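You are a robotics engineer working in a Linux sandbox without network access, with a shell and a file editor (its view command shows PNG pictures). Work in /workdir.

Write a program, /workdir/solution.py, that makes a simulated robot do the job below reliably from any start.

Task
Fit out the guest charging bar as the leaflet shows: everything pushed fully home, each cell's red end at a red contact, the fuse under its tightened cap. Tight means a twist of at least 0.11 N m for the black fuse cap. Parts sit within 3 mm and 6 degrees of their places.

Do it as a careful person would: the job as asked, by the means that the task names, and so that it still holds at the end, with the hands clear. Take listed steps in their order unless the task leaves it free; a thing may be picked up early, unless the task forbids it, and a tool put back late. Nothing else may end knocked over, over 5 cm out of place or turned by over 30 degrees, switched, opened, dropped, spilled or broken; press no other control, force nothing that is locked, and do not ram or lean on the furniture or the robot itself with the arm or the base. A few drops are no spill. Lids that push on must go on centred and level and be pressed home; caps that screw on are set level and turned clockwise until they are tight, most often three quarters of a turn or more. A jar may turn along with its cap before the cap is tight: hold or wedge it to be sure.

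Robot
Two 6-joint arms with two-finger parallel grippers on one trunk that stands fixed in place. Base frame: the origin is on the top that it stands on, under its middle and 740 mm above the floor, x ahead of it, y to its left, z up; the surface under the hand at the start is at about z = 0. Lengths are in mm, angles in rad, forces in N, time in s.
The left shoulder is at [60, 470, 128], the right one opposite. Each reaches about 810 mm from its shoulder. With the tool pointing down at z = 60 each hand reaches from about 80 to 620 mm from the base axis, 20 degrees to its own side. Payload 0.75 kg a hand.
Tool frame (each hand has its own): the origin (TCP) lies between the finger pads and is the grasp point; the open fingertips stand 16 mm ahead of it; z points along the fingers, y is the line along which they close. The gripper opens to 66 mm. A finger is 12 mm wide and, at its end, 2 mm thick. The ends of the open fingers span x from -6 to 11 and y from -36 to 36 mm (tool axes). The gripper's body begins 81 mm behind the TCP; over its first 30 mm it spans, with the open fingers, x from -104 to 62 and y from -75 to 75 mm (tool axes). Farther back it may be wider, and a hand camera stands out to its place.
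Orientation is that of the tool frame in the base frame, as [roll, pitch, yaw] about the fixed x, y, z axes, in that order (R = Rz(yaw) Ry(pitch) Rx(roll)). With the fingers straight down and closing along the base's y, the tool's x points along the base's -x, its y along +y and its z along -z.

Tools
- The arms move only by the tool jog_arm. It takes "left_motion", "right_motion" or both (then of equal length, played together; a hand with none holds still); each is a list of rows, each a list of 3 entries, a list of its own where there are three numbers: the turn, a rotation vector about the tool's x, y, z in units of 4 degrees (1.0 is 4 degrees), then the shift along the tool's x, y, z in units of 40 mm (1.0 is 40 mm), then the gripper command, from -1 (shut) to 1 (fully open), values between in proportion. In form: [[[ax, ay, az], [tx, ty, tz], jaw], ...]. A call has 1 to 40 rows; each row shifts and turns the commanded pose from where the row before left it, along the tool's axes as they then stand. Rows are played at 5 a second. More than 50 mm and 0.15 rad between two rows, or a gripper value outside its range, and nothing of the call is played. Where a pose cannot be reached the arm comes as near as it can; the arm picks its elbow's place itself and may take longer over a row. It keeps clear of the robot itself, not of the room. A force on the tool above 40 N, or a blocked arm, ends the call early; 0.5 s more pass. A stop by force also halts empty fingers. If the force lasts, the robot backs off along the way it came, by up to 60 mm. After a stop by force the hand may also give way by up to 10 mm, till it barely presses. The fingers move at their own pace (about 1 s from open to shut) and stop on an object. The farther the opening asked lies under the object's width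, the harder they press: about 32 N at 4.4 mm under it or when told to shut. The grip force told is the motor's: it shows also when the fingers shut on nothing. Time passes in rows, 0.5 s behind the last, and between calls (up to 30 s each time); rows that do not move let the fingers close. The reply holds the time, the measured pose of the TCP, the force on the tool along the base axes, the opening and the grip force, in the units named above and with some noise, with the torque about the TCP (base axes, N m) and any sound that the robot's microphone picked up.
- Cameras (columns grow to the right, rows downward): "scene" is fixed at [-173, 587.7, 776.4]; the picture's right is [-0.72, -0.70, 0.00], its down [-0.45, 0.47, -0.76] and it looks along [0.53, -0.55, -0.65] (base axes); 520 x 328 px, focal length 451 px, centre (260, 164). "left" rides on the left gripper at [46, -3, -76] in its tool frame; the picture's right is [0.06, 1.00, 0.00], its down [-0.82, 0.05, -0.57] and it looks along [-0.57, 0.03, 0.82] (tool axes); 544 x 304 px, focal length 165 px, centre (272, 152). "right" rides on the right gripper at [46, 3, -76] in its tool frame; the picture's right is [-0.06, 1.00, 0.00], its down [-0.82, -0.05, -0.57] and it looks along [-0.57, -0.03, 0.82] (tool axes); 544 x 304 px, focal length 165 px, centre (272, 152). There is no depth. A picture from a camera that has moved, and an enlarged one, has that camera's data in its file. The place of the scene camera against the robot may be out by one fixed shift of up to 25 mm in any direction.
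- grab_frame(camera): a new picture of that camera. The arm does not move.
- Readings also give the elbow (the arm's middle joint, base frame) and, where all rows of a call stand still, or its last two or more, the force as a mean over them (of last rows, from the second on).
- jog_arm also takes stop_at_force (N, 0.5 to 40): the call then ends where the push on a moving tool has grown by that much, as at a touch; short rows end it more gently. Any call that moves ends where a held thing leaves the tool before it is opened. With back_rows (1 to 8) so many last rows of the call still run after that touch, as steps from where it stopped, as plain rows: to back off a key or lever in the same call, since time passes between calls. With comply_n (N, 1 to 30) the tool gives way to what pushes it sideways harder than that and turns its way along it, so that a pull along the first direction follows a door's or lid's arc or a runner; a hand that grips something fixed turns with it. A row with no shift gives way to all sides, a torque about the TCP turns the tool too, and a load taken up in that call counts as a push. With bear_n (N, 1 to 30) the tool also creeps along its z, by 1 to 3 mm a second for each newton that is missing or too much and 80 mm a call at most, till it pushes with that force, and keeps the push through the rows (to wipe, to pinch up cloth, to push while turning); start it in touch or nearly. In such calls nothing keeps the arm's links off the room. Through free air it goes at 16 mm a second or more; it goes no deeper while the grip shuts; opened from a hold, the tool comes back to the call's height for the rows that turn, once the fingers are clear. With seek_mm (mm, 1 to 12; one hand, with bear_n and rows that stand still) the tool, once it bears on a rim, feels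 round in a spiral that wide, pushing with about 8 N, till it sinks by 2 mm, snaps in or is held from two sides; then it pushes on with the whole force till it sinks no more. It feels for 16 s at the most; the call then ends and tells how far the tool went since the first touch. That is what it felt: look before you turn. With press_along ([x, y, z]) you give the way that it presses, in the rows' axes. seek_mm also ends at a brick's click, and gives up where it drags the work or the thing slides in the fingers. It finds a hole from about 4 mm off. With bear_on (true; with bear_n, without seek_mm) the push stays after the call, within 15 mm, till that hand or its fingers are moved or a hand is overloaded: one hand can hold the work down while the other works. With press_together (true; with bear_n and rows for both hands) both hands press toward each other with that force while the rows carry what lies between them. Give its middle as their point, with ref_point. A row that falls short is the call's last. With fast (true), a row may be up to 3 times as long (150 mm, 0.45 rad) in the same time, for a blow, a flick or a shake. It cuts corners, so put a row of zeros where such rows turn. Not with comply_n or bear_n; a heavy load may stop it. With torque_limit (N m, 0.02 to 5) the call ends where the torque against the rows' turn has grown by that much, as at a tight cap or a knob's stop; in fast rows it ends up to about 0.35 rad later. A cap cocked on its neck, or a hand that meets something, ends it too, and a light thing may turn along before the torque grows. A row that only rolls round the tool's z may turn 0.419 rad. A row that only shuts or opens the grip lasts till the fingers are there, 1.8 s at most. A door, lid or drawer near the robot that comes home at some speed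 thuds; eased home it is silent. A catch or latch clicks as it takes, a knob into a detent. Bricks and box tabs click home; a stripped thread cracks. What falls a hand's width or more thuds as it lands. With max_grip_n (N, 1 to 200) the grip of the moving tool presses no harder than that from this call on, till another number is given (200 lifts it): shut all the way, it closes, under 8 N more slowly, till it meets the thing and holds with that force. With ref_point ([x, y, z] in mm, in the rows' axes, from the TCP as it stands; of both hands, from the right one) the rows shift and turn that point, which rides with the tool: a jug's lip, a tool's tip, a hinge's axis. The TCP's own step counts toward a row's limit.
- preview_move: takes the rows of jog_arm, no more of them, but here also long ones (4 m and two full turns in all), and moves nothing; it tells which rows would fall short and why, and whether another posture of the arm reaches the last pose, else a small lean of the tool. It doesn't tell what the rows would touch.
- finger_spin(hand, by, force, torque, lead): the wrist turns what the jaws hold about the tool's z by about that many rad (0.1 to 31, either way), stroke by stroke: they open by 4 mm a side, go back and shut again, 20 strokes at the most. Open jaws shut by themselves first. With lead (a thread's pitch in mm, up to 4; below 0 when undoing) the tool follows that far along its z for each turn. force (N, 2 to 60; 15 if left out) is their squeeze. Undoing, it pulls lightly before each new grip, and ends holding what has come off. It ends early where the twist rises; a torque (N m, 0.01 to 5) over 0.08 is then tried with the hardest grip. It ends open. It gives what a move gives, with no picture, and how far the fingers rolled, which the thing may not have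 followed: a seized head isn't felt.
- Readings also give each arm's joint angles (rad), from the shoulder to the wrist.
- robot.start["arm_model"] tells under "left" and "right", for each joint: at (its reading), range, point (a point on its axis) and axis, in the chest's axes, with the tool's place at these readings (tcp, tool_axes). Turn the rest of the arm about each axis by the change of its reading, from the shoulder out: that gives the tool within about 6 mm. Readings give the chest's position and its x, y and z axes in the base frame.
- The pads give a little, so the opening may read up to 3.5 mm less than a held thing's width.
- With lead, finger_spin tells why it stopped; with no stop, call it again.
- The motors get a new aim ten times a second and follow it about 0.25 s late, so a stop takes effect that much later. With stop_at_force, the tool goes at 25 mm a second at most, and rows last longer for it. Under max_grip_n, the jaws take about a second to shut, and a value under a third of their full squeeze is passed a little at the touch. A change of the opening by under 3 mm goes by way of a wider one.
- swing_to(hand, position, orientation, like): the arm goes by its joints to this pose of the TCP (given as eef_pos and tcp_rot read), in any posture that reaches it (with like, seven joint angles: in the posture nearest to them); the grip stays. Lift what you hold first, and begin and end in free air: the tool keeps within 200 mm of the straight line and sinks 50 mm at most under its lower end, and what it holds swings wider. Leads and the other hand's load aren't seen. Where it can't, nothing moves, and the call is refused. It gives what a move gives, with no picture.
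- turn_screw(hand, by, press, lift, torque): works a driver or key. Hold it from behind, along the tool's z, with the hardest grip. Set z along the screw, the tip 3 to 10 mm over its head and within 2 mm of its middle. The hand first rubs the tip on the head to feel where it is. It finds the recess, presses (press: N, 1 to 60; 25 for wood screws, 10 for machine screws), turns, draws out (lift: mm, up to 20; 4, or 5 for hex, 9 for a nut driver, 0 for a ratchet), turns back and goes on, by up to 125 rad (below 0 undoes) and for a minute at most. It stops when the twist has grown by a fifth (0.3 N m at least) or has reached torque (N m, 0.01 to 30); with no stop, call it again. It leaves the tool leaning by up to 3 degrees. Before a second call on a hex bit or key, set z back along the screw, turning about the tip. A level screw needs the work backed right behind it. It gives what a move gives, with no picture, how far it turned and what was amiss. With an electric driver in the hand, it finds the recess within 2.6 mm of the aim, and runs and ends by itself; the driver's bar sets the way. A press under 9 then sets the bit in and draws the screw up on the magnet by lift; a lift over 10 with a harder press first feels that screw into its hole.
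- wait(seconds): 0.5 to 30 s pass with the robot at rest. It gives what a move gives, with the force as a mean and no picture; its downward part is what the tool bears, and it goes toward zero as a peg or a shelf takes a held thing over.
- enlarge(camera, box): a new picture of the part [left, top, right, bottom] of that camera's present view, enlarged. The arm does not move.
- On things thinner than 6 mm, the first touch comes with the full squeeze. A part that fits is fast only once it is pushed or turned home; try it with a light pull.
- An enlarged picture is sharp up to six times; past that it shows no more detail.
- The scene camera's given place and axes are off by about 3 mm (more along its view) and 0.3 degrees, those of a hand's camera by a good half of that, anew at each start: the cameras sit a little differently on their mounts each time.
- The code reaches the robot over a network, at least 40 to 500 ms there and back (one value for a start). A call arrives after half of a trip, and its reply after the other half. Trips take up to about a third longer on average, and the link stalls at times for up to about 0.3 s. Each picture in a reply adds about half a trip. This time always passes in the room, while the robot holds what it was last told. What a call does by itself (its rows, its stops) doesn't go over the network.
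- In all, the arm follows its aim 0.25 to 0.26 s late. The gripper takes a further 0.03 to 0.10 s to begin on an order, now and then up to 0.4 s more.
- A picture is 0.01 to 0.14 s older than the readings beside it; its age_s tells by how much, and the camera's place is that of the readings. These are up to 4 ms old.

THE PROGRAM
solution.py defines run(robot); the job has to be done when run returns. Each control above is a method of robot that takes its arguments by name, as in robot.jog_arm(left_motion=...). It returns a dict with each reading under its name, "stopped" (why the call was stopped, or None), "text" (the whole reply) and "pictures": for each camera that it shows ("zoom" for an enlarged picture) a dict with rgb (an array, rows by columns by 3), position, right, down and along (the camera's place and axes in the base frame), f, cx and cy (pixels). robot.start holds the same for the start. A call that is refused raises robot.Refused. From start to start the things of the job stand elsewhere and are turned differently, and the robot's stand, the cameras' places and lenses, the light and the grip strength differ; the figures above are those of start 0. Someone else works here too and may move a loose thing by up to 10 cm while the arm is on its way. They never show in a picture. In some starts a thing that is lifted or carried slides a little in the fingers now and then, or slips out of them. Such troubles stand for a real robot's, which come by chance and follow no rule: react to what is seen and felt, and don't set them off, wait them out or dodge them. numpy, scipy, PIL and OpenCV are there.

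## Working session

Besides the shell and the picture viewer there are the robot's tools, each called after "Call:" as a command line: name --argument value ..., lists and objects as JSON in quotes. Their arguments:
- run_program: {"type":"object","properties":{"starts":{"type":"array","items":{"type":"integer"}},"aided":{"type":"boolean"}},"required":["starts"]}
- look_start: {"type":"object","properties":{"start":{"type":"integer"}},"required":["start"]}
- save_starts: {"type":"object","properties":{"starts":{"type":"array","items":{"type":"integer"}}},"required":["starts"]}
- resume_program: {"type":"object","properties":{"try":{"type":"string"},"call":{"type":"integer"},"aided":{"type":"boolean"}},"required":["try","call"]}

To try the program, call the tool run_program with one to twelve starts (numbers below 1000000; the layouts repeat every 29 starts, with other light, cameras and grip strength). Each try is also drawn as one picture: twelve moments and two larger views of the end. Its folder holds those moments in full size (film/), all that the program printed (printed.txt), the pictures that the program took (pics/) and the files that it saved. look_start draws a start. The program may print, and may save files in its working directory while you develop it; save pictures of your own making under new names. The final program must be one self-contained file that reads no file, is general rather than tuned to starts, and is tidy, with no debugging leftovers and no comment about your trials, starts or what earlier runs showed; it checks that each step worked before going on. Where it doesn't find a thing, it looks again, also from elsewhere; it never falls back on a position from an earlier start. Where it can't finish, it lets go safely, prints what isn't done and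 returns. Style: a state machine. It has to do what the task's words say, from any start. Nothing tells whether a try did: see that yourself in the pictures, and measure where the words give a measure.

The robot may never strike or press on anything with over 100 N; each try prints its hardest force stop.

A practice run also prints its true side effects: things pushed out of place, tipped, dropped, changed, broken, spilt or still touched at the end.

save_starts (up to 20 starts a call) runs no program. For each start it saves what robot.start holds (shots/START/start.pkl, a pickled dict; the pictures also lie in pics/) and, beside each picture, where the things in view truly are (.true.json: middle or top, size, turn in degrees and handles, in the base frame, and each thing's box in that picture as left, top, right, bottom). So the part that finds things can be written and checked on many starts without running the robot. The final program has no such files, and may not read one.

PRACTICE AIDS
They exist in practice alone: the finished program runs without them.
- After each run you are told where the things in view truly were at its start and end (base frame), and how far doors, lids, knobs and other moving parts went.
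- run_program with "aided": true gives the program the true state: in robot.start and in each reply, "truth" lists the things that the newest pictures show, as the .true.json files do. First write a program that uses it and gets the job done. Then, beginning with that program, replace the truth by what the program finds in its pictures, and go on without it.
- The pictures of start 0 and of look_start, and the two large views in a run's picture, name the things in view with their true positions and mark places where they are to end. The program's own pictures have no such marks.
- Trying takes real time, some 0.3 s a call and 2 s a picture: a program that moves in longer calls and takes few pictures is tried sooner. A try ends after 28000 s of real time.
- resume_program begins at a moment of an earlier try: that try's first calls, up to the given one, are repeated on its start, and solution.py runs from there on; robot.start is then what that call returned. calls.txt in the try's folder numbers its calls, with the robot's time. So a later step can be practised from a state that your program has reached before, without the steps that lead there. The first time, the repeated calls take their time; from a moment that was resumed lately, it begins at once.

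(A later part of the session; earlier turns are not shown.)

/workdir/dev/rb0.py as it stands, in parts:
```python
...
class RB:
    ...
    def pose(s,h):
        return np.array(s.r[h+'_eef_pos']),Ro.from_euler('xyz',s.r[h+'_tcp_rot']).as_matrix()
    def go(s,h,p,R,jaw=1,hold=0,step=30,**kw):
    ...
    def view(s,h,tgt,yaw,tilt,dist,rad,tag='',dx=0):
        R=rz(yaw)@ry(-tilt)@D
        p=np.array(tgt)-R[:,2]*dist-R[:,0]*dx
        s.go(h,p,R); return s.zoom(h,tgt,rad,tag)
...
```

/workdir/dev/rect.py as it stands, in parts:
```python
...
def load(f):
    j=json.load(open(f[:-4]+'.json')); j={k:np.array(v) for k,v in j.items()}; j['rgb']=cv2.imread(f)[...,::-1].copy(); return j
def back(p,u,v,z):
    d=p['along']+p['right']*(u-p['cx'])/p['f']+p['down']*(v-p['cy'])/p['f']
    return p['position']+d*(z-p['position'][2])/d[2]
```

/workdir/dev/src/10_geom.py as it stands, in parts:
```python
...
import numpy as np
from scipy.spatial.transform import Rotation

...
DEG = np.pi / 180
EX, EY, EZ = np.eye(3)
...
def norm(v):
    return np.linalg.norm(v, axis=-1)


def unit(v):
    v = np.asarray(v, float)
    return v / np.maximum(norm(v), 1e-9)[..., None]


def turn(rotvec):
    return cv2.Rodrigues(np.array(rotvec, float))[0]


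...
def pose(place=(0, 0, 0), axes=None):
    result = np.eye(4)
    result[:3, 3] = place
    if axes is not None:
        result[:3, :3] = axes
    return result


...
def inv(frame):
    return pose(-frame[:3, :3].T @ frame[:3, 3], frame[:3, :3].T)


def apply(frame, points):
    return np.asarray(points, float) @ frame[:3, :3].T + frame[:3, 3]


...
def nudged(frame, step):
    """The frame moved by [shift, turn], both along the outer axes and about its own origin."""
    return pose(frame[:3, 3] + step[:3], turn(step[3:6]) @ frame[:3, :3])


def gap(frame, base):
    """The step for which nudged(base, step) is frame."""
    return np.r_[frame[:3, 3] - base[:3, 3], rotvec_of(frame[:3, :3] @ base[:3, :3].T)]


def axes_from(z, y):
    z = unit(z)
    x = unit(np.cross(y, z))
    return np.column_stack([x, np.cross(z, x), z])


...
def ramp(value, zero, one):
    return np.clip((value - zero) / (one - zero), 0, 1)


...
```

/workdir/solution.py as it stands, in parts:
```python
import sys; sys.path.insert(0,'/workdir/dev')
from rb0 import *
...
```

```bash
cd /workdir/dev; sed -i 's/^from scipy.spatial.transform import Rotation/from scipy.spatial import ConvexHull\nfrom scipy.spatial.transform import Rotation/' src/10_geom.py
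cat > src/20_shape.py <<'E'

# ---------------------------------------------------------------- shapes

STEP, DARK_INSIDE, LIGHT_INSIDE, DARK_LINE, LIGHT_LINE = range(5)
COLOURS = ("any", "white", "grey", "black", "red", "green", "yellow", "teal", "blue", "purple", "wood")
BOUNDING_WAYS = unit([w for w in itertools.product((-2.4, -1, 0, 1, 2.4), repeat=3)
                      if max(np.abs(w)) > 1 and (0 in w or min(np.abs(w)) > 1)])


@dataclass
class Solid:
    """A convex piece of a thing."""
    points: np.ndarray
    colour: str = "any"
    weight: float = 1.0
    kind: int = STEP

    def planes(self):
        if len(self.points) <= 20:
            return np.unique(ConvexHull(self.points).equations.round(6), axis=0)
        return np.column_stack([BOUNDING_WAYS, -(self.points @ BOUNDING_WAYS.T).max(0)])


@dataclass
class Mark:
    """A closed line on a thing, anticlockwise from outside, seen where all its faces are."""
    points: np.ndarray
    faces: tuple
    kind: int = STEP
    weight: float = 1.0


@dataclass
class Outline:
    """Samples of the edges that a camera sees of a shape."""
    points: np.ndarray
    tangents: np.ndarray
    owners: np.ndarray

    def only(self, keep):
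        return Outline(self.points[keep], self.tangents[keep], self.owners[keep])


class Shape:
    def __init__(self, solids, marks=()):
        self.solids, self.marks = list(solids), list(marks)
        pieces = self.solids + self.marks
        self.kinds = np.array([piece.kind for piece in pieces])
        self.weights = np.array([piece.weight for piece in pieces])
        self.colours = np.array([COLOURS.index(s.colour) for s in self.solids] + [0] * len(self.marks))
        self.points = np.vstack([solid.points for solid in self.solids])
        self.low, self.high = self.points.min(0), self.points.max(0)
        self.centre = (self.low + self.high) / 2
        self.radius = norm(self.points - self.centre).max()
        planes = [solid.planes() for solid in self.solids]
        self.firsts = np.cumsum([0] + [len(p) for p in planes[:-1]])
        self.planes = np.vstack(planes).astype(np.float32)

    def distance(self, points):
        """About how far each point lies outside the shape; negative inside."""
        sides = np.asarray(points, np.float32) @ self.planes[:, :3].T + self.planes[:, 3]
        return np.maximum.reduceat(sides, self.firsts, axis=1).min(1)

    def hides(self, eye, points, owners=None, swell=-0.15):
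        """Which points the shape hides from the eye; a point's own solid does not count."""
        if not len(points):
            return np.zeros(0, bool)
        start = (self.planes[:, :3] @ eye + self.planes[:, 3] - swell).astype(np.float32)
        slope = (points - eye).astype(np.float32) @ self.planes[:, :3].T
        slope[slope == 0] = 1e-9
        cut = -start / slope
        enter = np.maximum.reduceat(np.where(slope < 0, cut, np.float32(0)), self.firsts, axis=1)
        leave = np.minimum.reduceat(np.where(slope > 0, cut, np.float32(1)), self.firsts, axis=1)
        through = np.maximum(enter, 0) < np.minimum(leave, 1)
        if owners is not None:
            own = np.flatnonzero(owners < len(self.solids))
            through[own, owners[own]] = False
        return through.any(1)

    def segments(self, eye):
        """The silhouettes of the solids and the marks that face the eye, as (from, to, owner)."""
        for k, solid in enumerate(self.solids):
            if solid.weight > 0:
                rays = solid.points - eye
                ahead = unit(rays.mean(0))
                seen = rays @ axes_from(ahead, EX if abs(ahead[0]) < 0.8 else EY)
                flat = (seen[:, :2] / np.maximum(seen[:, 2:], 1)).astype(np.float32)
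                ring = solid.points[cv2.convexHull(flat, clockwise=True, returnPoints=False)[:, 0]]
                yield ring, np.roll(ring, -1, 0), np.full(len(ring), k)
        for k, mark in enumerate(self.marks, len(self.solids)):
            rays = unit(eye - mark.points)
            seen = np.all([(rays * face).sum(1) > 0.2 for face in mark.faces], axis=0)
            yield mark.points[seen], np.roll(mark.points, -1, 0)[seen], np.full(seen.sum(), k)

    def outline(self, eye, spacing):
        starts, ends, owners = (np.concatenate(column) for column in zip(*self.segments(eye)))
        spans = ends - starts
        lengths = norm(np.cross(spans, unit(starts - eye))) + 1e-9
        total = np.cumsum(lengths)
        along = np.arange(spacing / 2, total[-1], spacing)
        k = np.searchsorted(total, along)
        points = ends[k] - spans[k] * ((total[k] - along) / lengths[k])[:, None]
        return Outline(points, unit(spans[k]), owners[k]).only(~self.hides(eye, points, owners[k]))


def box(xs, ys, zs, rounding=0.0):
    """Corner points of a box; a number in place of a range is a size about zero."""
    ranges = np.array([(-r / 2, r / 2) if np.isscalar(r) else sorted(r) for r in (xs, ys, zs)], float)
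    signs = np.array(list(itertools.product((-1, 1), repeat=3)))
    corners = ranges.mean(1) + signs * ((ranges[:, 1] - ranges[:, 0]) / 2 - rounding)
    if not rounding:
        return corners
    octant = unit([w for w in itertools.product(range(5), repeat=3) if sum(w) == 4])
    return (corners[:, None] + rounding * signs[:, None] * octant).reshape(-1, 3)


def circle(radius, z, x=0.0, y=0.0, count=40):
    around = np.arange(count) * 2 * np.pi / count
    return np.column_stack([x + radius * np.cos(around), y + radius * np.sin(around), np.full(count, z)])


def lathe(profile, x=0.0, y=0.0, count=40):
    return np.vstack([circle(radius, z, x, y, count) for radius, z in profile])


def rectangle(length, width, z, x=0.0, y=0.0):
    return np.array([[x + a * length / 2, y + b * width / 2, z] for a, b in ((-1, -1), (1, -1), (1, 1), (-1, 1))])


def rim(radius, z, up=1, weight=1.0, axes=np.eye(3)):
    """The near half of a cylinder's edge."""
    return Mark(circle(radius, z) @ axes.T, (axes @ EZ * up, circle(1, 0) @ axes.T), STEP, weight)

E
cat > src/30_vision.py <<'E'

# ---------------------------------------------------------------- seeing

HUES = {"red": (358, 12), "green": (128, 24), "yellow": (47, 9), "teal": (180, 16),
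        "blue": (218, 17), "purple": (262, 22), "wood": (25, 12)}


def likeness(colour, rgb):
    """How well white-balanced pixels, 1 being a socket's white, go with a named colour: 0 to 1."""
    if colour == "any":
        return np.ones(rgb.shape[:-1], np.float32)
    hue, saturation, value = np.moveaxis(cv2.cvtColor(np.maximum(rgb, 1e-3), cv2.COLOR_RGB2HSV), -1, 0)
    saturation = saturation * value / (value + 0.03)
    if colour in HUES:
        middle, width = HUES[colour]
        off = np.abs((hue - middle + 180) % 360 - 180)
        least = 0.22 if colour == "wood" else 0.3
        return ramp(off, width * 1.4, width * 0.8) * ramp(saturation, least, least + 0.15)
    if colour == "black":
        return ramp(value, 0.48, 0.32) * ramp(saturation, 0.5, 0.35)
    return ramp(value, 0.13, 0.25) * ramp(saturation, 0.38, 0.25)


class View:
    """A picture with the pose of its camera, whose x, y, z are right, down and along."""

    def __init__(self, picture, camera, white, covers=()):
        self.rgb, self.f = picture["rgb"], float(picture["f"])
        self.centre = np.array([picture["cx"], picture["cy"]], float) - 0.5
        self.size = np.array(self.rgb.shape[1::-1])
        self.camera, self.white, self.covers = camera, np.float32(white), list(covers)
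        self.blurred = {}

    def image(self, level=0):
        if level not in self.blurred:
            self.blurred[level] = cv2.GaussianBlur(self.rgb / self.white, (0, 0), 0.6 * 2 ** level)
        return self.blurred[level]

    def project(self, points):
        local = apply(inv(self.camera), points)
        depth = np.maximum(local[..., 2], 1.0)
        return self.f * local[..., :2] / depth[..., None] + self.centre, depth

    def rays(self, pixels):
        flat = (np.asarray(pixels, float) - self.centre) / self.f
        return flat @ self.camera[:3, :2].T + self.camera[:3, 2]

    def on_level(self, pixels, z):
        rays = self.rays(pixels)
        return self.camera[:3, 3] + rays * ((z - self.camera[2, 3]) / np.minimum(rays[..., 2:], -1e-3))

    def shows(self, points, others=(), border=3):
        """Which points are in the picture, hidden neither by the fingers nor by the other things."""
        pixels, depth = self.project(points)
        seen = np.all((pixels > border) & (pixels < self.size - 1 - border), axis=1) & (depth > 20)
        eye = self.camera[:3, 3]
        rays = unit(points - eye)
        for shape, frame in [(s, self.camera @ f) for s, f in self.covers] + list(others):
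            near = seen & (norm(np.cross(apply(frame, shape.centre) - eye, rays)) < shape.radius + 2)
            if near.any():
                back = inv(frame)
                seen[near] = ~shape.hides(apply(back, eye), apply(back, points[near] - 3 * rays[near]), swell=0.7)
        return seen

    def sample(self, pixels, level=0):
        pixels = pixels.astype(np.float32)
        return cv2.remap(self.image(level), pixels[..., 0], pixels[..., 1], cv2.INTER_LINEAR,
                         borderMode=cv2.BORDER_REPLICATE)


def contrast(change, level):
    """The size of a colour change against the local brightness; hue counts more than shade."""
    shade = change.mean(-1)
    return np.sqrt(shade ** 2 + 1.5 * ((change - shade[..., None]) ** 2).sum(-1)) / (level + 0.12)


class Scan:
    """How much each place across a shape's expected edges looks like such an edge in one view."""
    HALF = 12

    def __init__(self, view, shape, frame, reach, others=()):
        eye = apply(inv(frame), view.camera[:3, 3])
        pixel = norm(np.clip(eye, shape.low, shape.high) - eye) / view.f
        self.spacing = max(3.5 * pixel, 0.35 * reach, min(shape.radius / 45, 1.6))
        line = shape.outline(eye, self.spacing)
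        line = line.only(view.shows(apply(frame, line.points), others))
        self.line, self.count = line, len(line.points)
        if not self.count:
            return
        points = apply(frame, line.points)
        self.pixels, depth = view.project(points)
        along = unit(view.project(points + 0.1 * line.tangents @ frame[:3, :3].T)[0] - self.pixels)
        self.normals = np.column_stack([-along[:, 1], along[:, 0]])
        self.pixel = float(np.median(depth)) / view.f
        level = int(np.clip(np.ceil(np.log2(reach / self.pixel / (self.HALF - 2))), 0, 3))
        self.step = 2 ** level
        self.reach = max(reach / self.pixel, 2.0)
        slant = (self.normals * (self.pixels - view.centre)).sum(1) / view.f
        pull = np.column_stack([self.normals, -slant]) @ view.camera[:3, :3].T * (view.f / depth)[:, None]
        self.jacobian = np.hstack([pull, np.cross(points - frame[:3, 3], pull)])
        self.weights = shape.weights[line.owners]
        self.find_peaks(view, level, along, shape.kinds[line.owners], shape.colours[line.owners])

    def find_peaks(self, view, level, along, kinds, colours):
        offsets = np.arange(-self.HALF - 3, self.HALF + 4) * self.step
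        across = self.pixels[:, None] + offsets[:, None] * self.normals[:, None]
        before, middle, after = (view.sample(across + k * 1.3 * self.step * along[:, None], level) for k in (-1, 0, 1))
        profile = (before + middle + after) / 3
        shade = profile.mean(-1)
        light = shade[:, self.HALF - 2:self.HALF + 9].mean(1, keepdims=True)
        change = profile[:, 3:-1] - profile[:, 1:-3]
        strength = contrast(change, light)
        strength[kinds == DARK_INSIDE] *= change[kinds == DARK_INSIDE].mean(-1) > 0
        strength[kinds == LIGHT_INSIDE] *= change[kinds == LIGHT_INSIDE].mean(-1) < 0
        pale = profile[..., 1:].mean(-1)
        ridge = (pale[:, 2:-2] - (pale[:, :-4] + pale[:, 4:]) / 2) / (light + 0.12)
        strength[kinds == DARK_LINE] = 2 * np.maximum(-ridge[kinds == DARK_LINE], 0)
        strength[kinds == LIGHT_LINE] = np.maximum(ridge[kinds == LIGHT_LINE], 0)
        left, here, right = strength[:, :-2], strength[:, 1:-1], strength[:, 2:]
        askew = contrast((after - before)[:, 3:-3], light) / 1.3
        self.merit = here ** 2 / (here ** 2 + 0.06 ** 2 + 4 * askew ** 2) * ((here >= left) & (here > right))
        self.merit *= 0.6 + 0.4 * here / (cv2.dilate(here, np.ones((1, 9), np.uint8)) + 1e-6)
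        for colour in np.unique(colours[colours > 0]):
            rows = colours == colour
            inside = likeness(COLOURS[colour], profile[rows])
            self.merit[rows] *= 0.15 + 0.85 * np.maximum(inside[:, :-6], inside[:, 1:-5])
        bend = np.minimum(left - 2 * here + right, -1e-6)
        self.places = offsets[3:-3] + self.step * np.clip((left - right) / (2 * bend), -0.5, 0.5)

    def match(self, expected, spread):
        """For each sample the offset of the best edge near the expected one, and its merit."""
        merit = self.merit * np.exp(-0.5 * ((self.places - expected[:, None]) / spread) ** 2)
        best = merit.argmax(1)
        rows = np.arange(self.count)
        return self.places[rows, best], merit[rows, best]


@dataclass
class Fit:
    frame: np.ndarray
    support: float = 0.0
    length: float = 0.0
    information: np.ndarray = field(default_factory=lambda: np.zeros((6, 6)))


def stiffness(shift, angle, axes=np.eye(3)):
    """The information of a pose known to these spreads along and about the given axes."""
    spreads = np.r_[np.broadcast_to(shift, 3), np.broadcast_to(angle, 3)]
    both = np.kron(np.eye(2), axes)
    return both @ np.diag(1 / spreads ** 2) @ both.T


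def fit_shape(views, shape, frame, reaches, prior=None, others=(), slack=0.0):
    """Move a shape until its edges lie on the pictures' edges, searching as far as each reach in turn.

    The prior is (pose, information). All views but the last may be off by about the slack."""
    anchor, hold = prior if prior is not None else (frame, stiffness(100.0, 3.0))
    size = 6 + 3 * (len(views) - 1)
    result = Fit(frame)
    for reach in reaches:
        scans = [(k, Scan(view, shape, frame, reach, others)) for k, view in enumerate(views)]
        scans = [(k, scan) for k, scan in scans if scan.count > 5]
        if not scans:
            return Fit(frame)
        step = np.zeros(size)
        for narrowing in (0.6, 0.45, 0.3, 0.3):
            seen, pull = np.zeros((size, size)), np.zeros(size)
            found = length = 0.0
            for k, scan in scans:
                rows = np.zeros((scan.count, size))
                rows[:, :6] = scan.jacobian
                if k < len(views) - 1:
                    rows[:, 6 + 3 * k:9 + 3 * k] = scan.jacobian[:, :3]
                spread = max(scan.reach * narrowing, 0.9)
                offset, merit = scan.match(rows @ step, spread)
                weights = merit * scan.weights / (1.5 * spread) ** 2
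                seen += rows.T @ (rows * weights[:, None])
                pull += rows.T @ (offset * weights)
                found += (merit * scan.weights).sum() * scan.spacing
                length += scan.weights.sum() * scan.spacing
            system = seen + np.diag(np.r_[np.zeros(6), np.full(size - 6, 1 / max(slack, 1e-3) ** 2)])
            system[:6, :6] += hold + stiffness(3 * reach, 3 * reach / shape.radius)
            pull[:6] += hold @ gap(anchor, frame)
            step = np.linalg.solve(system, pull)
        frame = nudged(frame, step)
        result = Fit(frame, found / length, length, seen[:6, :6])
    return result

E
cat > build.py <<'E'
import glob,sys
src=''.join(open(f).read() for f in sorted(glob.glob('/workdir/dev/src/*.py'))).rstrip()+'\n'
open(sys.argv[1] if len(sys.argv)>1 else '/workdir/dev/sol.py','w').write(src)
E
cat > dv.py <<'E'
import os; os.environ['OPENBLAS_NUM_THREADS']='1'
import sys,pickle,glob,time,json; sys.path.insert(0,'/workdir/dev')
from sol import *
np.set_printoptions(precision=2,suppress=True,linewidth=200)
def cam_of(p): 
    R=np.array([p['right'],p['down'],p['along']]).T; u,_,vt=np.linalg.svd(R); return pose(p['position'],u@vt)
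def tool_of(r,h): return pose(r[h+'_eef_pos'],Rotation.from_euler('xyz',r[h+'_tcp_rot']).as_matrix())
def draw(view,items,scale=1,gamma=0.7,text='',others=(),crop=None):
    im=(255*(view.rgb[...,::-1]/255.)**gamma).astype('uint8'); im=cv2.resize(im,None,fx=scale,fy=scale,interpolation=cv2.INTER_CUBIC)
    for shape,T in items:
        eye=apply(inv(T),view.camera[:3,3]); px=norm(np.clip(eye,shape.low,shape.high)-eye)/view.f
        P=apply(T,shape.outline(eye,max(px*4/scale,0.2)).points); P=P[view.shows(P,others)]
        for u in (view.project(P)[0]+0.5)*scale-0.5: cv2.circle(im,(int(round(u[0]*8)),int(round(u[1]*8))),5,(255,255,0) if shape.solids[0].colour not in('teal','blue','green') else (255,0,255),-1,cv2.LINE_AA,3)
    if crop is not None:
        c=(view.project(apply(items[0][1],items[0][0].centre))[0]*scale); im=cv2.getRectSubPix(im,(crop,crop),(float(int(c[0]))+.5,float(int(c[1]))+.5))
    cv2.putText(im,text,(3,14),0,0.45,(0,255,255),1,cv2.LINE_AA)
    return im
def sheet(ims,cols=3,out='/tmp/m.jpg'):
    h=max(i.shape[0] for i in ims);w=max(i.shape[1] for i in ims); M=np.zeros((h*((len(ims)+cols-1)//cols),w*cols,3),'uint8')
    for k,i in enumerate(ims): M[k//cols*h:k//cols*h+i.shape[0],k%cols*w:k%cols*w+i.shape[1]]=i
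    cv2.imwrite(out,M,[1,92])
def ps(T): return np.r_[T[:3,3],Rotation.from_matrix(T[:3,:3]).as_euler('xyz')/DEG]
def dg(g): return np.r_[g[:3],g[3:]/DEG]
def fit_dims(build,P,free,items,rounds=4,reach=0.8,sig=1.0):
    """items: list of [views, T, prior|None]; bundle-adjust the named dimensions."""
    from scipy.spatial import cKDTree
    P=dict(P)
    for it in range(rounds):
        S=build(**P); pieces=S.solids+S.marks
        dS=[]
        for k in free:
            S2=build(**{**P,k:P[k]+0.01}); dS.append([(b.points-a.points)/0.01 for a,b in zip(pieces,S2.solids+S2.marks)])
        n=len(free); H=np.eye(n)/sig**2; g=np.zeros(n); sup=[]
        for item in items:
            views,T,prior=item[:3]
            f=fit_shape(views,S,T,[reach*1.5,reach],prior); item[1]=T=f.frame; sup.append(f.support)
            A=np.zeros((6+n,6+n)); b=np.zeros(6+n); A[:6,:6]+=np.eye(6)*1e-3
            if prior is not None: A[:6,:6]+=prior[1]; b[:6]+=prior[1]@gap(prior[0],T)
            for v in views:
                sc=Scan(v,S,T,reach)
                if sc.count<6: continue
                off,m=sc.match(np.zeros(sc.count),sc.reach*0.6); J=np.zeros((sc.count,n)); pull=sc.jacobian[:,:3]@T[:3,:3]
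                for o in np.unique(sc.line.owners):
                    r=np.flatnonzero(sc.line.owners==o); V=pieces[o].points
                    d=V[None]-sc.line.points[r][:,None]; t=(d*sc.line.tangents[r][:,None]).sum(-1); e=norm(d-t[...,None]*sc.line.tangents[r][:,None])
                    i=np.argmin(e+1e3*(t>0),1); j=np.argmin(e+1e3*(t<=0),1); a=np.arange(len(r)); w=(-t[a,i]/(t[a,j]-t[a,i]+1e-9))[:,None]
                    for k in range(n): J[r,k]=((dS[k][o][i]*(1-w)+dS[k][o][j]*w)*pull[r]).sum(1)
                R=np.hstack([sc.jacobian,J]); w=m*np.maximum(sc.weights,0.5); A+=R.T@(R*w[:,None]); b+=R.T@(off*w)
            K=A[6:,:6]@np.linalg.inv(A[:6,:6]); H+=A[6:,6:]-K@A[:6,6:]; g+=b[6:]-K@b[:6]
        d=np.linalg.solve(H,g); sd=np.sqrt(np.diag(np.linalg.inv(H)))
        for k,x in zip(free,d): P[k]+=x
    print(' '.join(f'{k}={P[k]:.2f}({s:.2f})' for k,s in zip(free,sd)),'sup',np.array(sup) if len(sup)<16 else np.percentile(sup,[0,25,50,100]))
    return P
E
cat > src/25_things.py <<'E'

FINGER = Shape([
    Solid(np.vstack([box((-3, 8.5), (0, 2), (15.9, 16))[1::2], [[20, 4.5, -38], [20, 19, -38], [-25, 6.5, -55],
                                                               [-25, 23, -55], [20, 6.5, -55], [20, 23, -55]]])),
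    Solid(np.array([[x, y, z] for y in (4.5, 23) for x, z in ((19, -39), (27, -44), (31, -53), (24, -62), (24, -81),
                                                              (-25, -81), (-25, -55))]))])
FINGER_MIRRORED = Shape([Solid(solid.points * (1, -1, 1)) for solid in FINGER.solids])


def fingers(tool, opening):
    """The two fingers as (shape, pose)."""
    return [(FINGER, tool @ pose(EY * opening / 2)), (FINGER_MIRRORED, tool @ pose(-EY * opening / 2))]

E
python3 build.py; cat > t_bar.py <<'E'
from dv import *
def bar(pitch=88,pl=84,pw=84,rr=1.5,ring=24.7,hole=3.0,hs=9.5,hy=-240,hz=49,hr=7,hi=5,top=40,th=5):
    so=[Solid(box(pw,(k*pitch-pl/2,k*pitch+pl/2),(top-th,top),rr),'white',1.0,LIGHT_INSIDE) for k in range(-2,3)]
    so+=[Solid(box(90,(-277,222),(0,36)),weight=0),Solid(lathe([(hr-.2,36),(hr-.2,hz-.1)],y=hy),weight=0)]
    ma=[Mark(circle(ring,top,y=k*pitch,count=72),(EZ,),DARK_LINE) for k in range(-2,3)]
    ma+=[Mark(circle(hole,top,y=k*pitch+s*hs),(EZ,),DARK_INSIDE) for k in range(-2,3) for s in(-1,1)]
    ma+=[Mark(circle(hr,hz,y=hy),(EZ,),LIGHT_INSIDE)]
    return Shape(so,ma)
def mkview(s,white=(215,205,178)):
    C=cam_of(s['pic']); h=s['hand']
    cov=[] if h=='scene' else fingers(inv(C)@tool_of(s['read'],h),s['read'][h+'_gripper_width'])
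    return View(s['pic'],C,white,cov)
if __name__=='__main__':
    B=bar(); out=[]; ims=[]
    for run,(bx,by) in (('007_start19',(428,-40)),('007_start16',(428,10))):
        d=pickle.load(open(f'/workdir/runs/{run}/data.pkl','rb'))
        T0=pose([bx-146,by+6,0])
        for s in d['shots']:
            if s['tag']!='cal': continue
            v=mkview(s); t=time.time(); rng=np.random.default_rng(0); best=None
            for k in range(12):
                C=v.camera; Ti=C@inv(nudged(C,np.r_[0,0,0,rng.normal(size=3)*0.05*(k>0)]))@T0
                f=fit_shape([v],B,Ti,[25,18,12,8,5,3,2,1.2,1.2])
                if best is None or f.support>best.support: best=f
                if best.support>0.7: break
            f=best; print(f'{f.support:.2f}/{k}/{time.time()-t:.1f}',end=' ')
            out.append((run,s,f.frame,T0,f.support)); ims.append(draw(v,[(B,f.frame)])); v.blurred={}
    pickle.dump(out,open('cal.pkl','wb')); sheet(ims[::18])
E
python3 t_bar.py
```

```text
0.81/0/0.1 0.41/11/0.6 0.89/1/0.1 0.89/3/0.2 0.36/11/0.7 0.83/0/0.1 0.82/0/0.1 0.88/1/0.1 0.85/0/0.1 0.86/1/0.1 0.81/0/0.1 0.76/0/0.1 0.89/0/0.1 0.73/0/0.1 0.75/0/0.1 0.80/3/0.2 0.87/1/0.1 0.84/0/0.1 0.88/0/0.1 0.87/0/0.0 0.85/0/0.1 0.86/0/0.1 0.83/0/0.1 0.84/0/0.1 0.82/0/0.1 0.84/0/0.1 0.84/0/0.1 0.91/8/0.4 0.26/11/0.2 0.86/0/0.1 0.89/0/0.1 0.88/0/0.1 0.84/0/0.1 0.79/0/0.1 0.76/0/0.1 0.81/0/0.1 0.86/0/0.1 0.86/0/0.0 0.85/0/0.1 0.83/0/0.1 0.87/0/0.1 0.75/0/0.1 0.71/0/0.1 0.53/11/0.5 0.58/11/0.7 0.82/0/0.1 0.85/0/0.1 0.61/11/0.7 0.94/0/0.1 0.85/0/0.1 0.83/0/0.1 0.84/2/0.2 0.88/1/0.1 0.91/0/0.0 0.83/2/0.2 0.83/2/0.2 0.96/0/0.1 0.88/0/0.1 0.93/6/0.2 0.89/0/0.0 0.93/0/0.0 0.39/11/0.2 0.92/0/0.0 0.86/0/0.0 0.87/0/0.1 0.87/0/0.1 0.88/0/0.0 0.88/0/0.0 0.45/11/0.1 0.29/11/0.1 0.75/11/0.2 0.38/11/0.6 0.11/11/0.6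 0.62/11/0.6 0.79/6/0.3 0.48/11/0.4 0.84/1/0.1 0.76/1/0.1 0.89/0/0.1 0.82/3/0.2 0.82/0/0.1 0.88/0/0.1 0.91/0/0.1 0.93/1/0.1 0.84/0/0.1 0.87/0/0.1 0.74/3/0.3 0.78/0/0.1 0.00/11/0.0 0.88/0/0.1 0.89/7/0.4 0.85/1/0.2 0.87/1/0.1 0.00/11/0.0 0.72/2/0.2 0.91/0/0.1 0.35/11/0.6 0.44/11/0.4 0.90/7/0.4 0.69/11/0.6 
```

View /tmp/m.jpg

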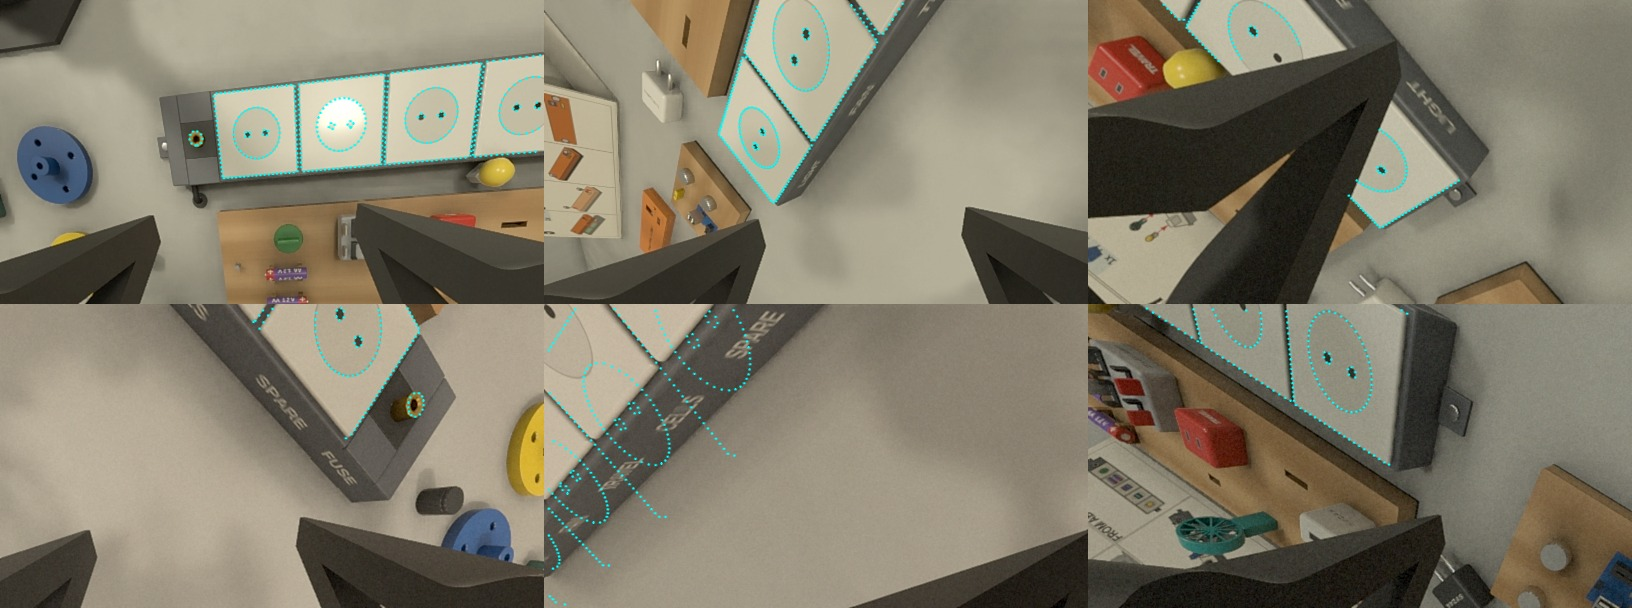

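```bash
cd /workdir/dev; cat > t_cal.py <<'E'
from t_bar import *
from scipy.optimize import least_squares
import inspect
D=pickle.load(open('cal.pkl','rb'))
def defaults(f): return {k:v.default for k,v in inspect.signature(f).parameters.items()}
items=[[[mkview(s)],T,None,run,s,T0] for run,s,T,T0,sup in D if sup>0.75]
P=fit_dims(bar,defaults(bar),['pl','pw','rr','ring','hole','hs','hy','hz','hr','th'],items,reach=1.2,rounds=5)
B=bar(**P); out=[]
for it in items:
    f=fit_shape(it[0],B,it[1],[1,1]); out.append((it[3],it[4]['hand'],it[4]['read'],it[0][0].camera,f,it[5]))
pickle.dump(out,open('cal2.pkl','wb'))
E
python3 t_cal.py
cat > t_kin.py <<'E'
from dv import *
from scipy.optimize import least_squares
O=pickle.load(open('cal2.pkl','rb'))
def chain(q,h,L=(60,300,300,199.7,60,470,128)):
    s=1 if h=='right' else -1
    T=pose([L[4],-s*L[5],L[6]]); out=[]
    for a,ax,off in zip(q,(EZ,EY,EY,EZ,EY,EZ),([0,0,0],[0,0,0],[L[0],0,L[1]],[0,0,L[2]],[0,0,0],[0,0,0])):
        T=T@pose(off,turn(ax*a)); out.append((T[:3,3],T[:3,:3]@ax,T))
    return T@pose([0,0,L[3]]),out
def qs(r,h):
    s=1 if h=='right' else -1
    return np.array(r[h+'_joint angles'])[[0,1,3,4,5,6]]*[s,1,1,s,1,s]
def jac(q,h):
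    T,o=chain(q,h); return T,np.array([np.r_[np.cross(a,T[:3,3]-p),a] for p,a,_ in o]).T
def refine(q,h,T):
    q0=q
    for i in range(3):
        Tq,J=jac(q,h); W=np.diag([1/.05]*3+[1/3e-4]*3)**2; q=q+np.linalg.solve(J.T@W@J+np.eye(6)/3e-4**2*.1,J.T@W@gap(T,Tq)+(q0-q)/3e-4**2*.1)
    return q
def grav(q,h):
    T,o=chain(q,h); ms=[(1,0.8,apply(o[1][2],[20,0,220])),(2,0.32,apply(o[2][2],[0,0,100])),(3,0.41,apply(o[2][2],[0,0,250])),(4,0.12,apply(o[4][2],[0,0,45])),(5,0.6,apply(o[5][2],[-10,0,110]))]
    return np.array([sum(np.cross(c-p,[0,0,-9.81*m])@a for k,m,c in ms if k>=j) for j,(p,a,_) in enumerate(o)])/1000
if __name__=='__main__':
  r=least_squares(lambda L:np.concatenate([gap(chain(qs(o[2],o[1]),o[1],L)[0],tool_of(o[2],o[1]))[:3] for o in O]),[60,300,300,200,60,470,128.]); print(r.x,r.fun.std())
  print('cam',np.array([ps(inv(tool_of(o[2],o[1]))@o[3]) for o in O if o[1]=='right'])[[0,1,2,-2,-1]])
  for run in ('007_start19','007_start16'):
    for h in ('right','left'):
        E=[o for o in O if o[0]==run and o[1]==h]
        Q=[refine(qs(o[2],h),h,tool_of(o[2],h)) for o in E]; G=[grav(q,h) for q in Q]
        X=[inv(chain(q,h)[0])@o[3] for q,o in zip(Q,E)]
        print(run,h,len(E))
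        def res(x,mode):
            out=[]
            for o,q,g,Xc in zip(E,Q,G,X):
                dq=x[:6]*DEG+(x[12:18]*DEG*g if mode>0 else 0)+(x[18:24]*DEG*np.tanh(g/0.03) if mode>1 else 0)+(x[27:33]*DEG*q if mode>2 else 0)
                Tt=chain(q+dq,h)[0]@nudged(np.eye(4),x[6:12]*[1,1,1,DEG,DEG,DEG])
                Tb=nudged(o[5],np.r_[x[24:27],0,0,0])
                Tm=Tb@inv(o[4].frame)@o[3]@inv(Xc)
                out.append(dg(gap(Tm,Tt))*[1,1,1,4,4,4])
            return np.r_[np.ravel(out),x*0.05,x[6:12]*[.3,.3,.3,1,1,1]]
        print(' raw',res(np.zeros(33),0)[:-39].reshape(-1,6).std(0)/[1,1,1,4,4,4],res(np.zeros(33),0)[:-39].reshape(-1,6).mean(0)/[1,1,1,4,4,4])
        for mode in (0,1,2,3):
            r=least_squares(res,np.zeros(33),args=(mode,),loss='soft_l1',max_nfev=15); e=r.fun[:-39].reshape(-1,6)/[1,1,1,4,4,4]
            print(' m',mode,np.median(abs(e),0)*1.48,'off',r.x[:6],'he',r.x[6:12],'bar',r.x[24:27]); 
            if mode: print('      sag',r.x[13:18],'lash',r.x[19:24],'scale',r.x[27:33])
E
python3 t_kin.py
```

```text
pl=83.30(0.02) pw=83.62(0.03) rr=1.84(0.03) ring=24.66(0.01) hole=2.65(0.02) hs=9.50(0.03) hy=-239.89(0.10) hz=47.18(0.09) hr=7.55(0.06) th=2.73(0.03) sup [0.5  0.88 0.9  0.95]
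[ 59.55 299.89 299.97 199.65  60.   469.97 128.09] 0.2480592721230083
cam [[ 47.35   2.83 -76.85 -35.1    0.01  93.29]
 [ 46.75   3.28 -77.1  -35.01   0.09  93.25]
 [ 47.13   3.17 -76.92 -35.23   0.02  93.33]
 [ 46.99   3.03 -77.23 -35.22  -0.06  93.27]
 [ 46.36   1.35 -76.18 -35.04   0.06  93.29]]
007_start19 right 21
 raw [20.87 17.04 24.9   1.77  9.59  4.37] [  0.8    0.78 -11.64  -3.36  -4.57  -1.54]
 m 0 [1.66 1.72 1.54 0.16 0.2  0.22] off [ 0.64  0.83 -0.92 -3.89  2.91  1.  ] he [ 0.62  1.5  -0.75  0.09 -0.35  0.  ] bar [-6.17 -2.17  2.69]
 m 1 [1.87 1.95 1.68 0.16 0.25 0.2 ] off [ 0.55  1.05  0.17 -3.87  2.87  0.88] he [ 0.58  1.59 -0.95  0.1  -0.43  0.  ] bar [-5.35 -1.97  2.55]
      sag [-0.01 -0.36 -0.41  0.53 -1.36] lash [-0. -0. -0.  0.  0.] scale [0. 0. 0. 0. 0. 0.]
 m 2 [1.29 1.94 2.37 0.22 0.25 0.26] off [ 0.64  0.54  0.6  -3.83  2.97  0.97] he [ 1.07  1.35 -1.22  0.18 -0.41  0.  ] bar [-5.92 -1.78  3.07]
      sag [-0.01 -0.69 -0.51 -0.99  0.32] lash [0.54 0.6  0.04 0.5  0.01] scale [0. 0. 0. 0. 0. 0.]
 m 3 [1.13 2.33 2.45 0.37 0.2  0.24] off [ 0.3   3.73 -2.69 -3.96  1.66  0.71] he [ 0.83  1.03  0.98  0.12 -0.53  0.  ] bar [-3.38 -2.11  0.23]
      sag [-1.42  1.08  1.27  0.48 -2.63] lash [ 3.73 -2.69  0.    0.31 -0.18] scale [ 0.14  7.93  0.3   0.86  0.86 -0.07]
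007_start19 left 20
 raw [23.59  3.82 30.7   0.38  6.54  1.65] [ -3.79  -1.46 -10.49   0.81  -3.35  -1.47]
 m 0 [0.96 0.67 0.89 0.13 0.34 0.08] off [-0.02 -0.29  0.36  0.88  0.34  1.97] he [ 1.7   1.28 -2.25 -0.02 -0.15  0.  ] bar [-3.52  4.86  1.84]
 m 1 [1.07 0.95 1.07 0.12 0.23 0.11] off [-0.07 -0.04  0.99  0.89  0.35  1.94] he [ 1.68  1.17 -2.24  0.05 -0.12  0.  ] bar [-3.7   4.55  1.75]
      sag [-0.05 -0.2   0.46  0.02  3.64] lash [ 0. -0.  0. -0.  0.] scale [0. 0. 0. 0. 0. 0.]
 m 2 [0.85 0.69 0.82 0.09 0.27 0.18] off [-0.18 15.77  0.04  0.96  0.53  1.73] he [ 1.59  1.17 -2.49  0.05 -0.13  0.06] bar [-3.81  3.85  2.99]
      sag [-0.02 -0.01 -0.23 -0.05 -0.02] lash [-15.82   0.04   0.08   0.02   0.11] scale [0. 0. 0. 0. 0. 0.]
 m 3 [0.94 0.73 0.89 0.12 0.27 0.14] off [-0.76 13.88  0.96  0.98 -0.05  1.62] he [ 1.47  1.49 -3.09  0.03 -0.12  0.21] bar [-3.09  3.06  1.2 ]
      sag [ 0.32 -0.36 -0.56  0.25  0.01] lash [-15.26   0.96   0.23   0.03   0.01] scale [-0.54 -2.43 -0.25  0.31  0.03 -0.02]
007_start16 right 18
 raw [3.45 2.33 5.39 1.78 2.21 0.72] [-6.9   1.15 -5.93  3.06  2.72  3.  ]
 m 0 [1.1  1.16 1.69 0.39 0.33 0.15] off [-1.18 -0.02 -0.2   2.81 -2.2  -4.81] he [ 0.08 -0.22  1.93 -0.34  0.23 -0.01] bar [7.75 4.33 0.52]
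 m 1 [1.17 1.22 1.9  0.34 0.33 0.13] off [-1.17  0.17  0.25  2.76 -2.52 -4.98] he [ 0.52 -0.05  1.62 -0.37  0.3  -0.01] bar [ 7.91  4.44 -0.63]
      sag [-0.03 -0.06  1.8  -0.26 16.3 ] lash [ 0. -0. -0. -0.  0.] scale [0. 0. 0. 0. 0. 0.]
 m 2 [1.26 1.13 1.51 0.32 0.33 0.12] off [-1.19 -1.55  0.67  2.75 -1.05 -5.  ] he [ 0.33 -0.32  2.15 -0.37  0.35 -0.01] bar [ 7.39  3.04 -0.14]
      sag [ 0.02 -0.34  1.82 -0.3  13.3 ] lash [1.15 0.67 0.02 1.47 0.12] scale [0. 0. 0. 0. 0. 0.]
 m 3 [0.74 0.91 0.77 0.27 0.26 0.11] off [-0.69 10.87 -3.84  2.67 -0.61 -4.59] he [-0.3  -1.05  4.27 -0.03  0.5  -0.01] bar [ 8.08  6.99 -3.24]
      sag [-2.54  1.92  9.02 -1.5   9.81] lash [ 0.85 -3.84 -0.19  0.76  0.34] scale [-0.31 12.59  0.4   3.77 -0.48  0.18]
007_start16 left 17
 raw [1.69 5.27 2.88 2.06 1.36 1.14] [ 0.55 -8.55 -4.32  1.29 -4.58  1.  ]
 m 0 [0.62 0.57 0.83 0.22 0.36 0.11] off [-1.32  0.13  0.39  4.22 -3.16 -2.71] he [ 0.45 -0.11  0.74 -0.29 -0.15 -0.01] bar [ 7.6   5.62 -0.66]
 m 1 [0.77 0.68 0.93 0.11 0.28 0.1 ] off [-1.57 -0.43 -1.02  4.25 -3.22 -2.6 ] he [ 0.58 -0.26 -0.11 -0.22 -0.12 -0.36] bar [5.65 5.31 0.5 ]
      sag [ 0.07  0.5  -0.04 -1.09  0.09] lash [-0.  0.  0.  0. -0.] scale [0. 0. 0. 0. 0. 0.]
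 m 2 [0.67 0.67 1.17 0.14 0.27 0.08] off [-1.36 -0.1  -0.96  4.31 -3.24 -2.92] he [ 0.45  0.04  0.35 -0.21 -0.11  0.16] bar [ 7.51  6.   -0.25]
      sag [ 0.06  0.73  0.05 -0.47  1.96] lash [-0.1  -0.96 -0.04 -0.15 -0.02] scale [0. 0. 0. 0. 0. 0.]
 m 3 [0.66 0.67 1.05 0.17 0.2  0.05] off [-1.51  0.33 -0.86  4.45 -3.21 -1.68] he [ 0.3  -0.05 -1.52 -0.14 -0.15 -1.07] bar [8.07 6.41 0.72]
      sag [-0.14  0.94  3.16 -0.73  3.51] lash [ 0.33 -0.86 -0.03 -0.14 -0.02] scale [-0.26  0.55 -0.44  2.05 -0.14 -0.04]
```

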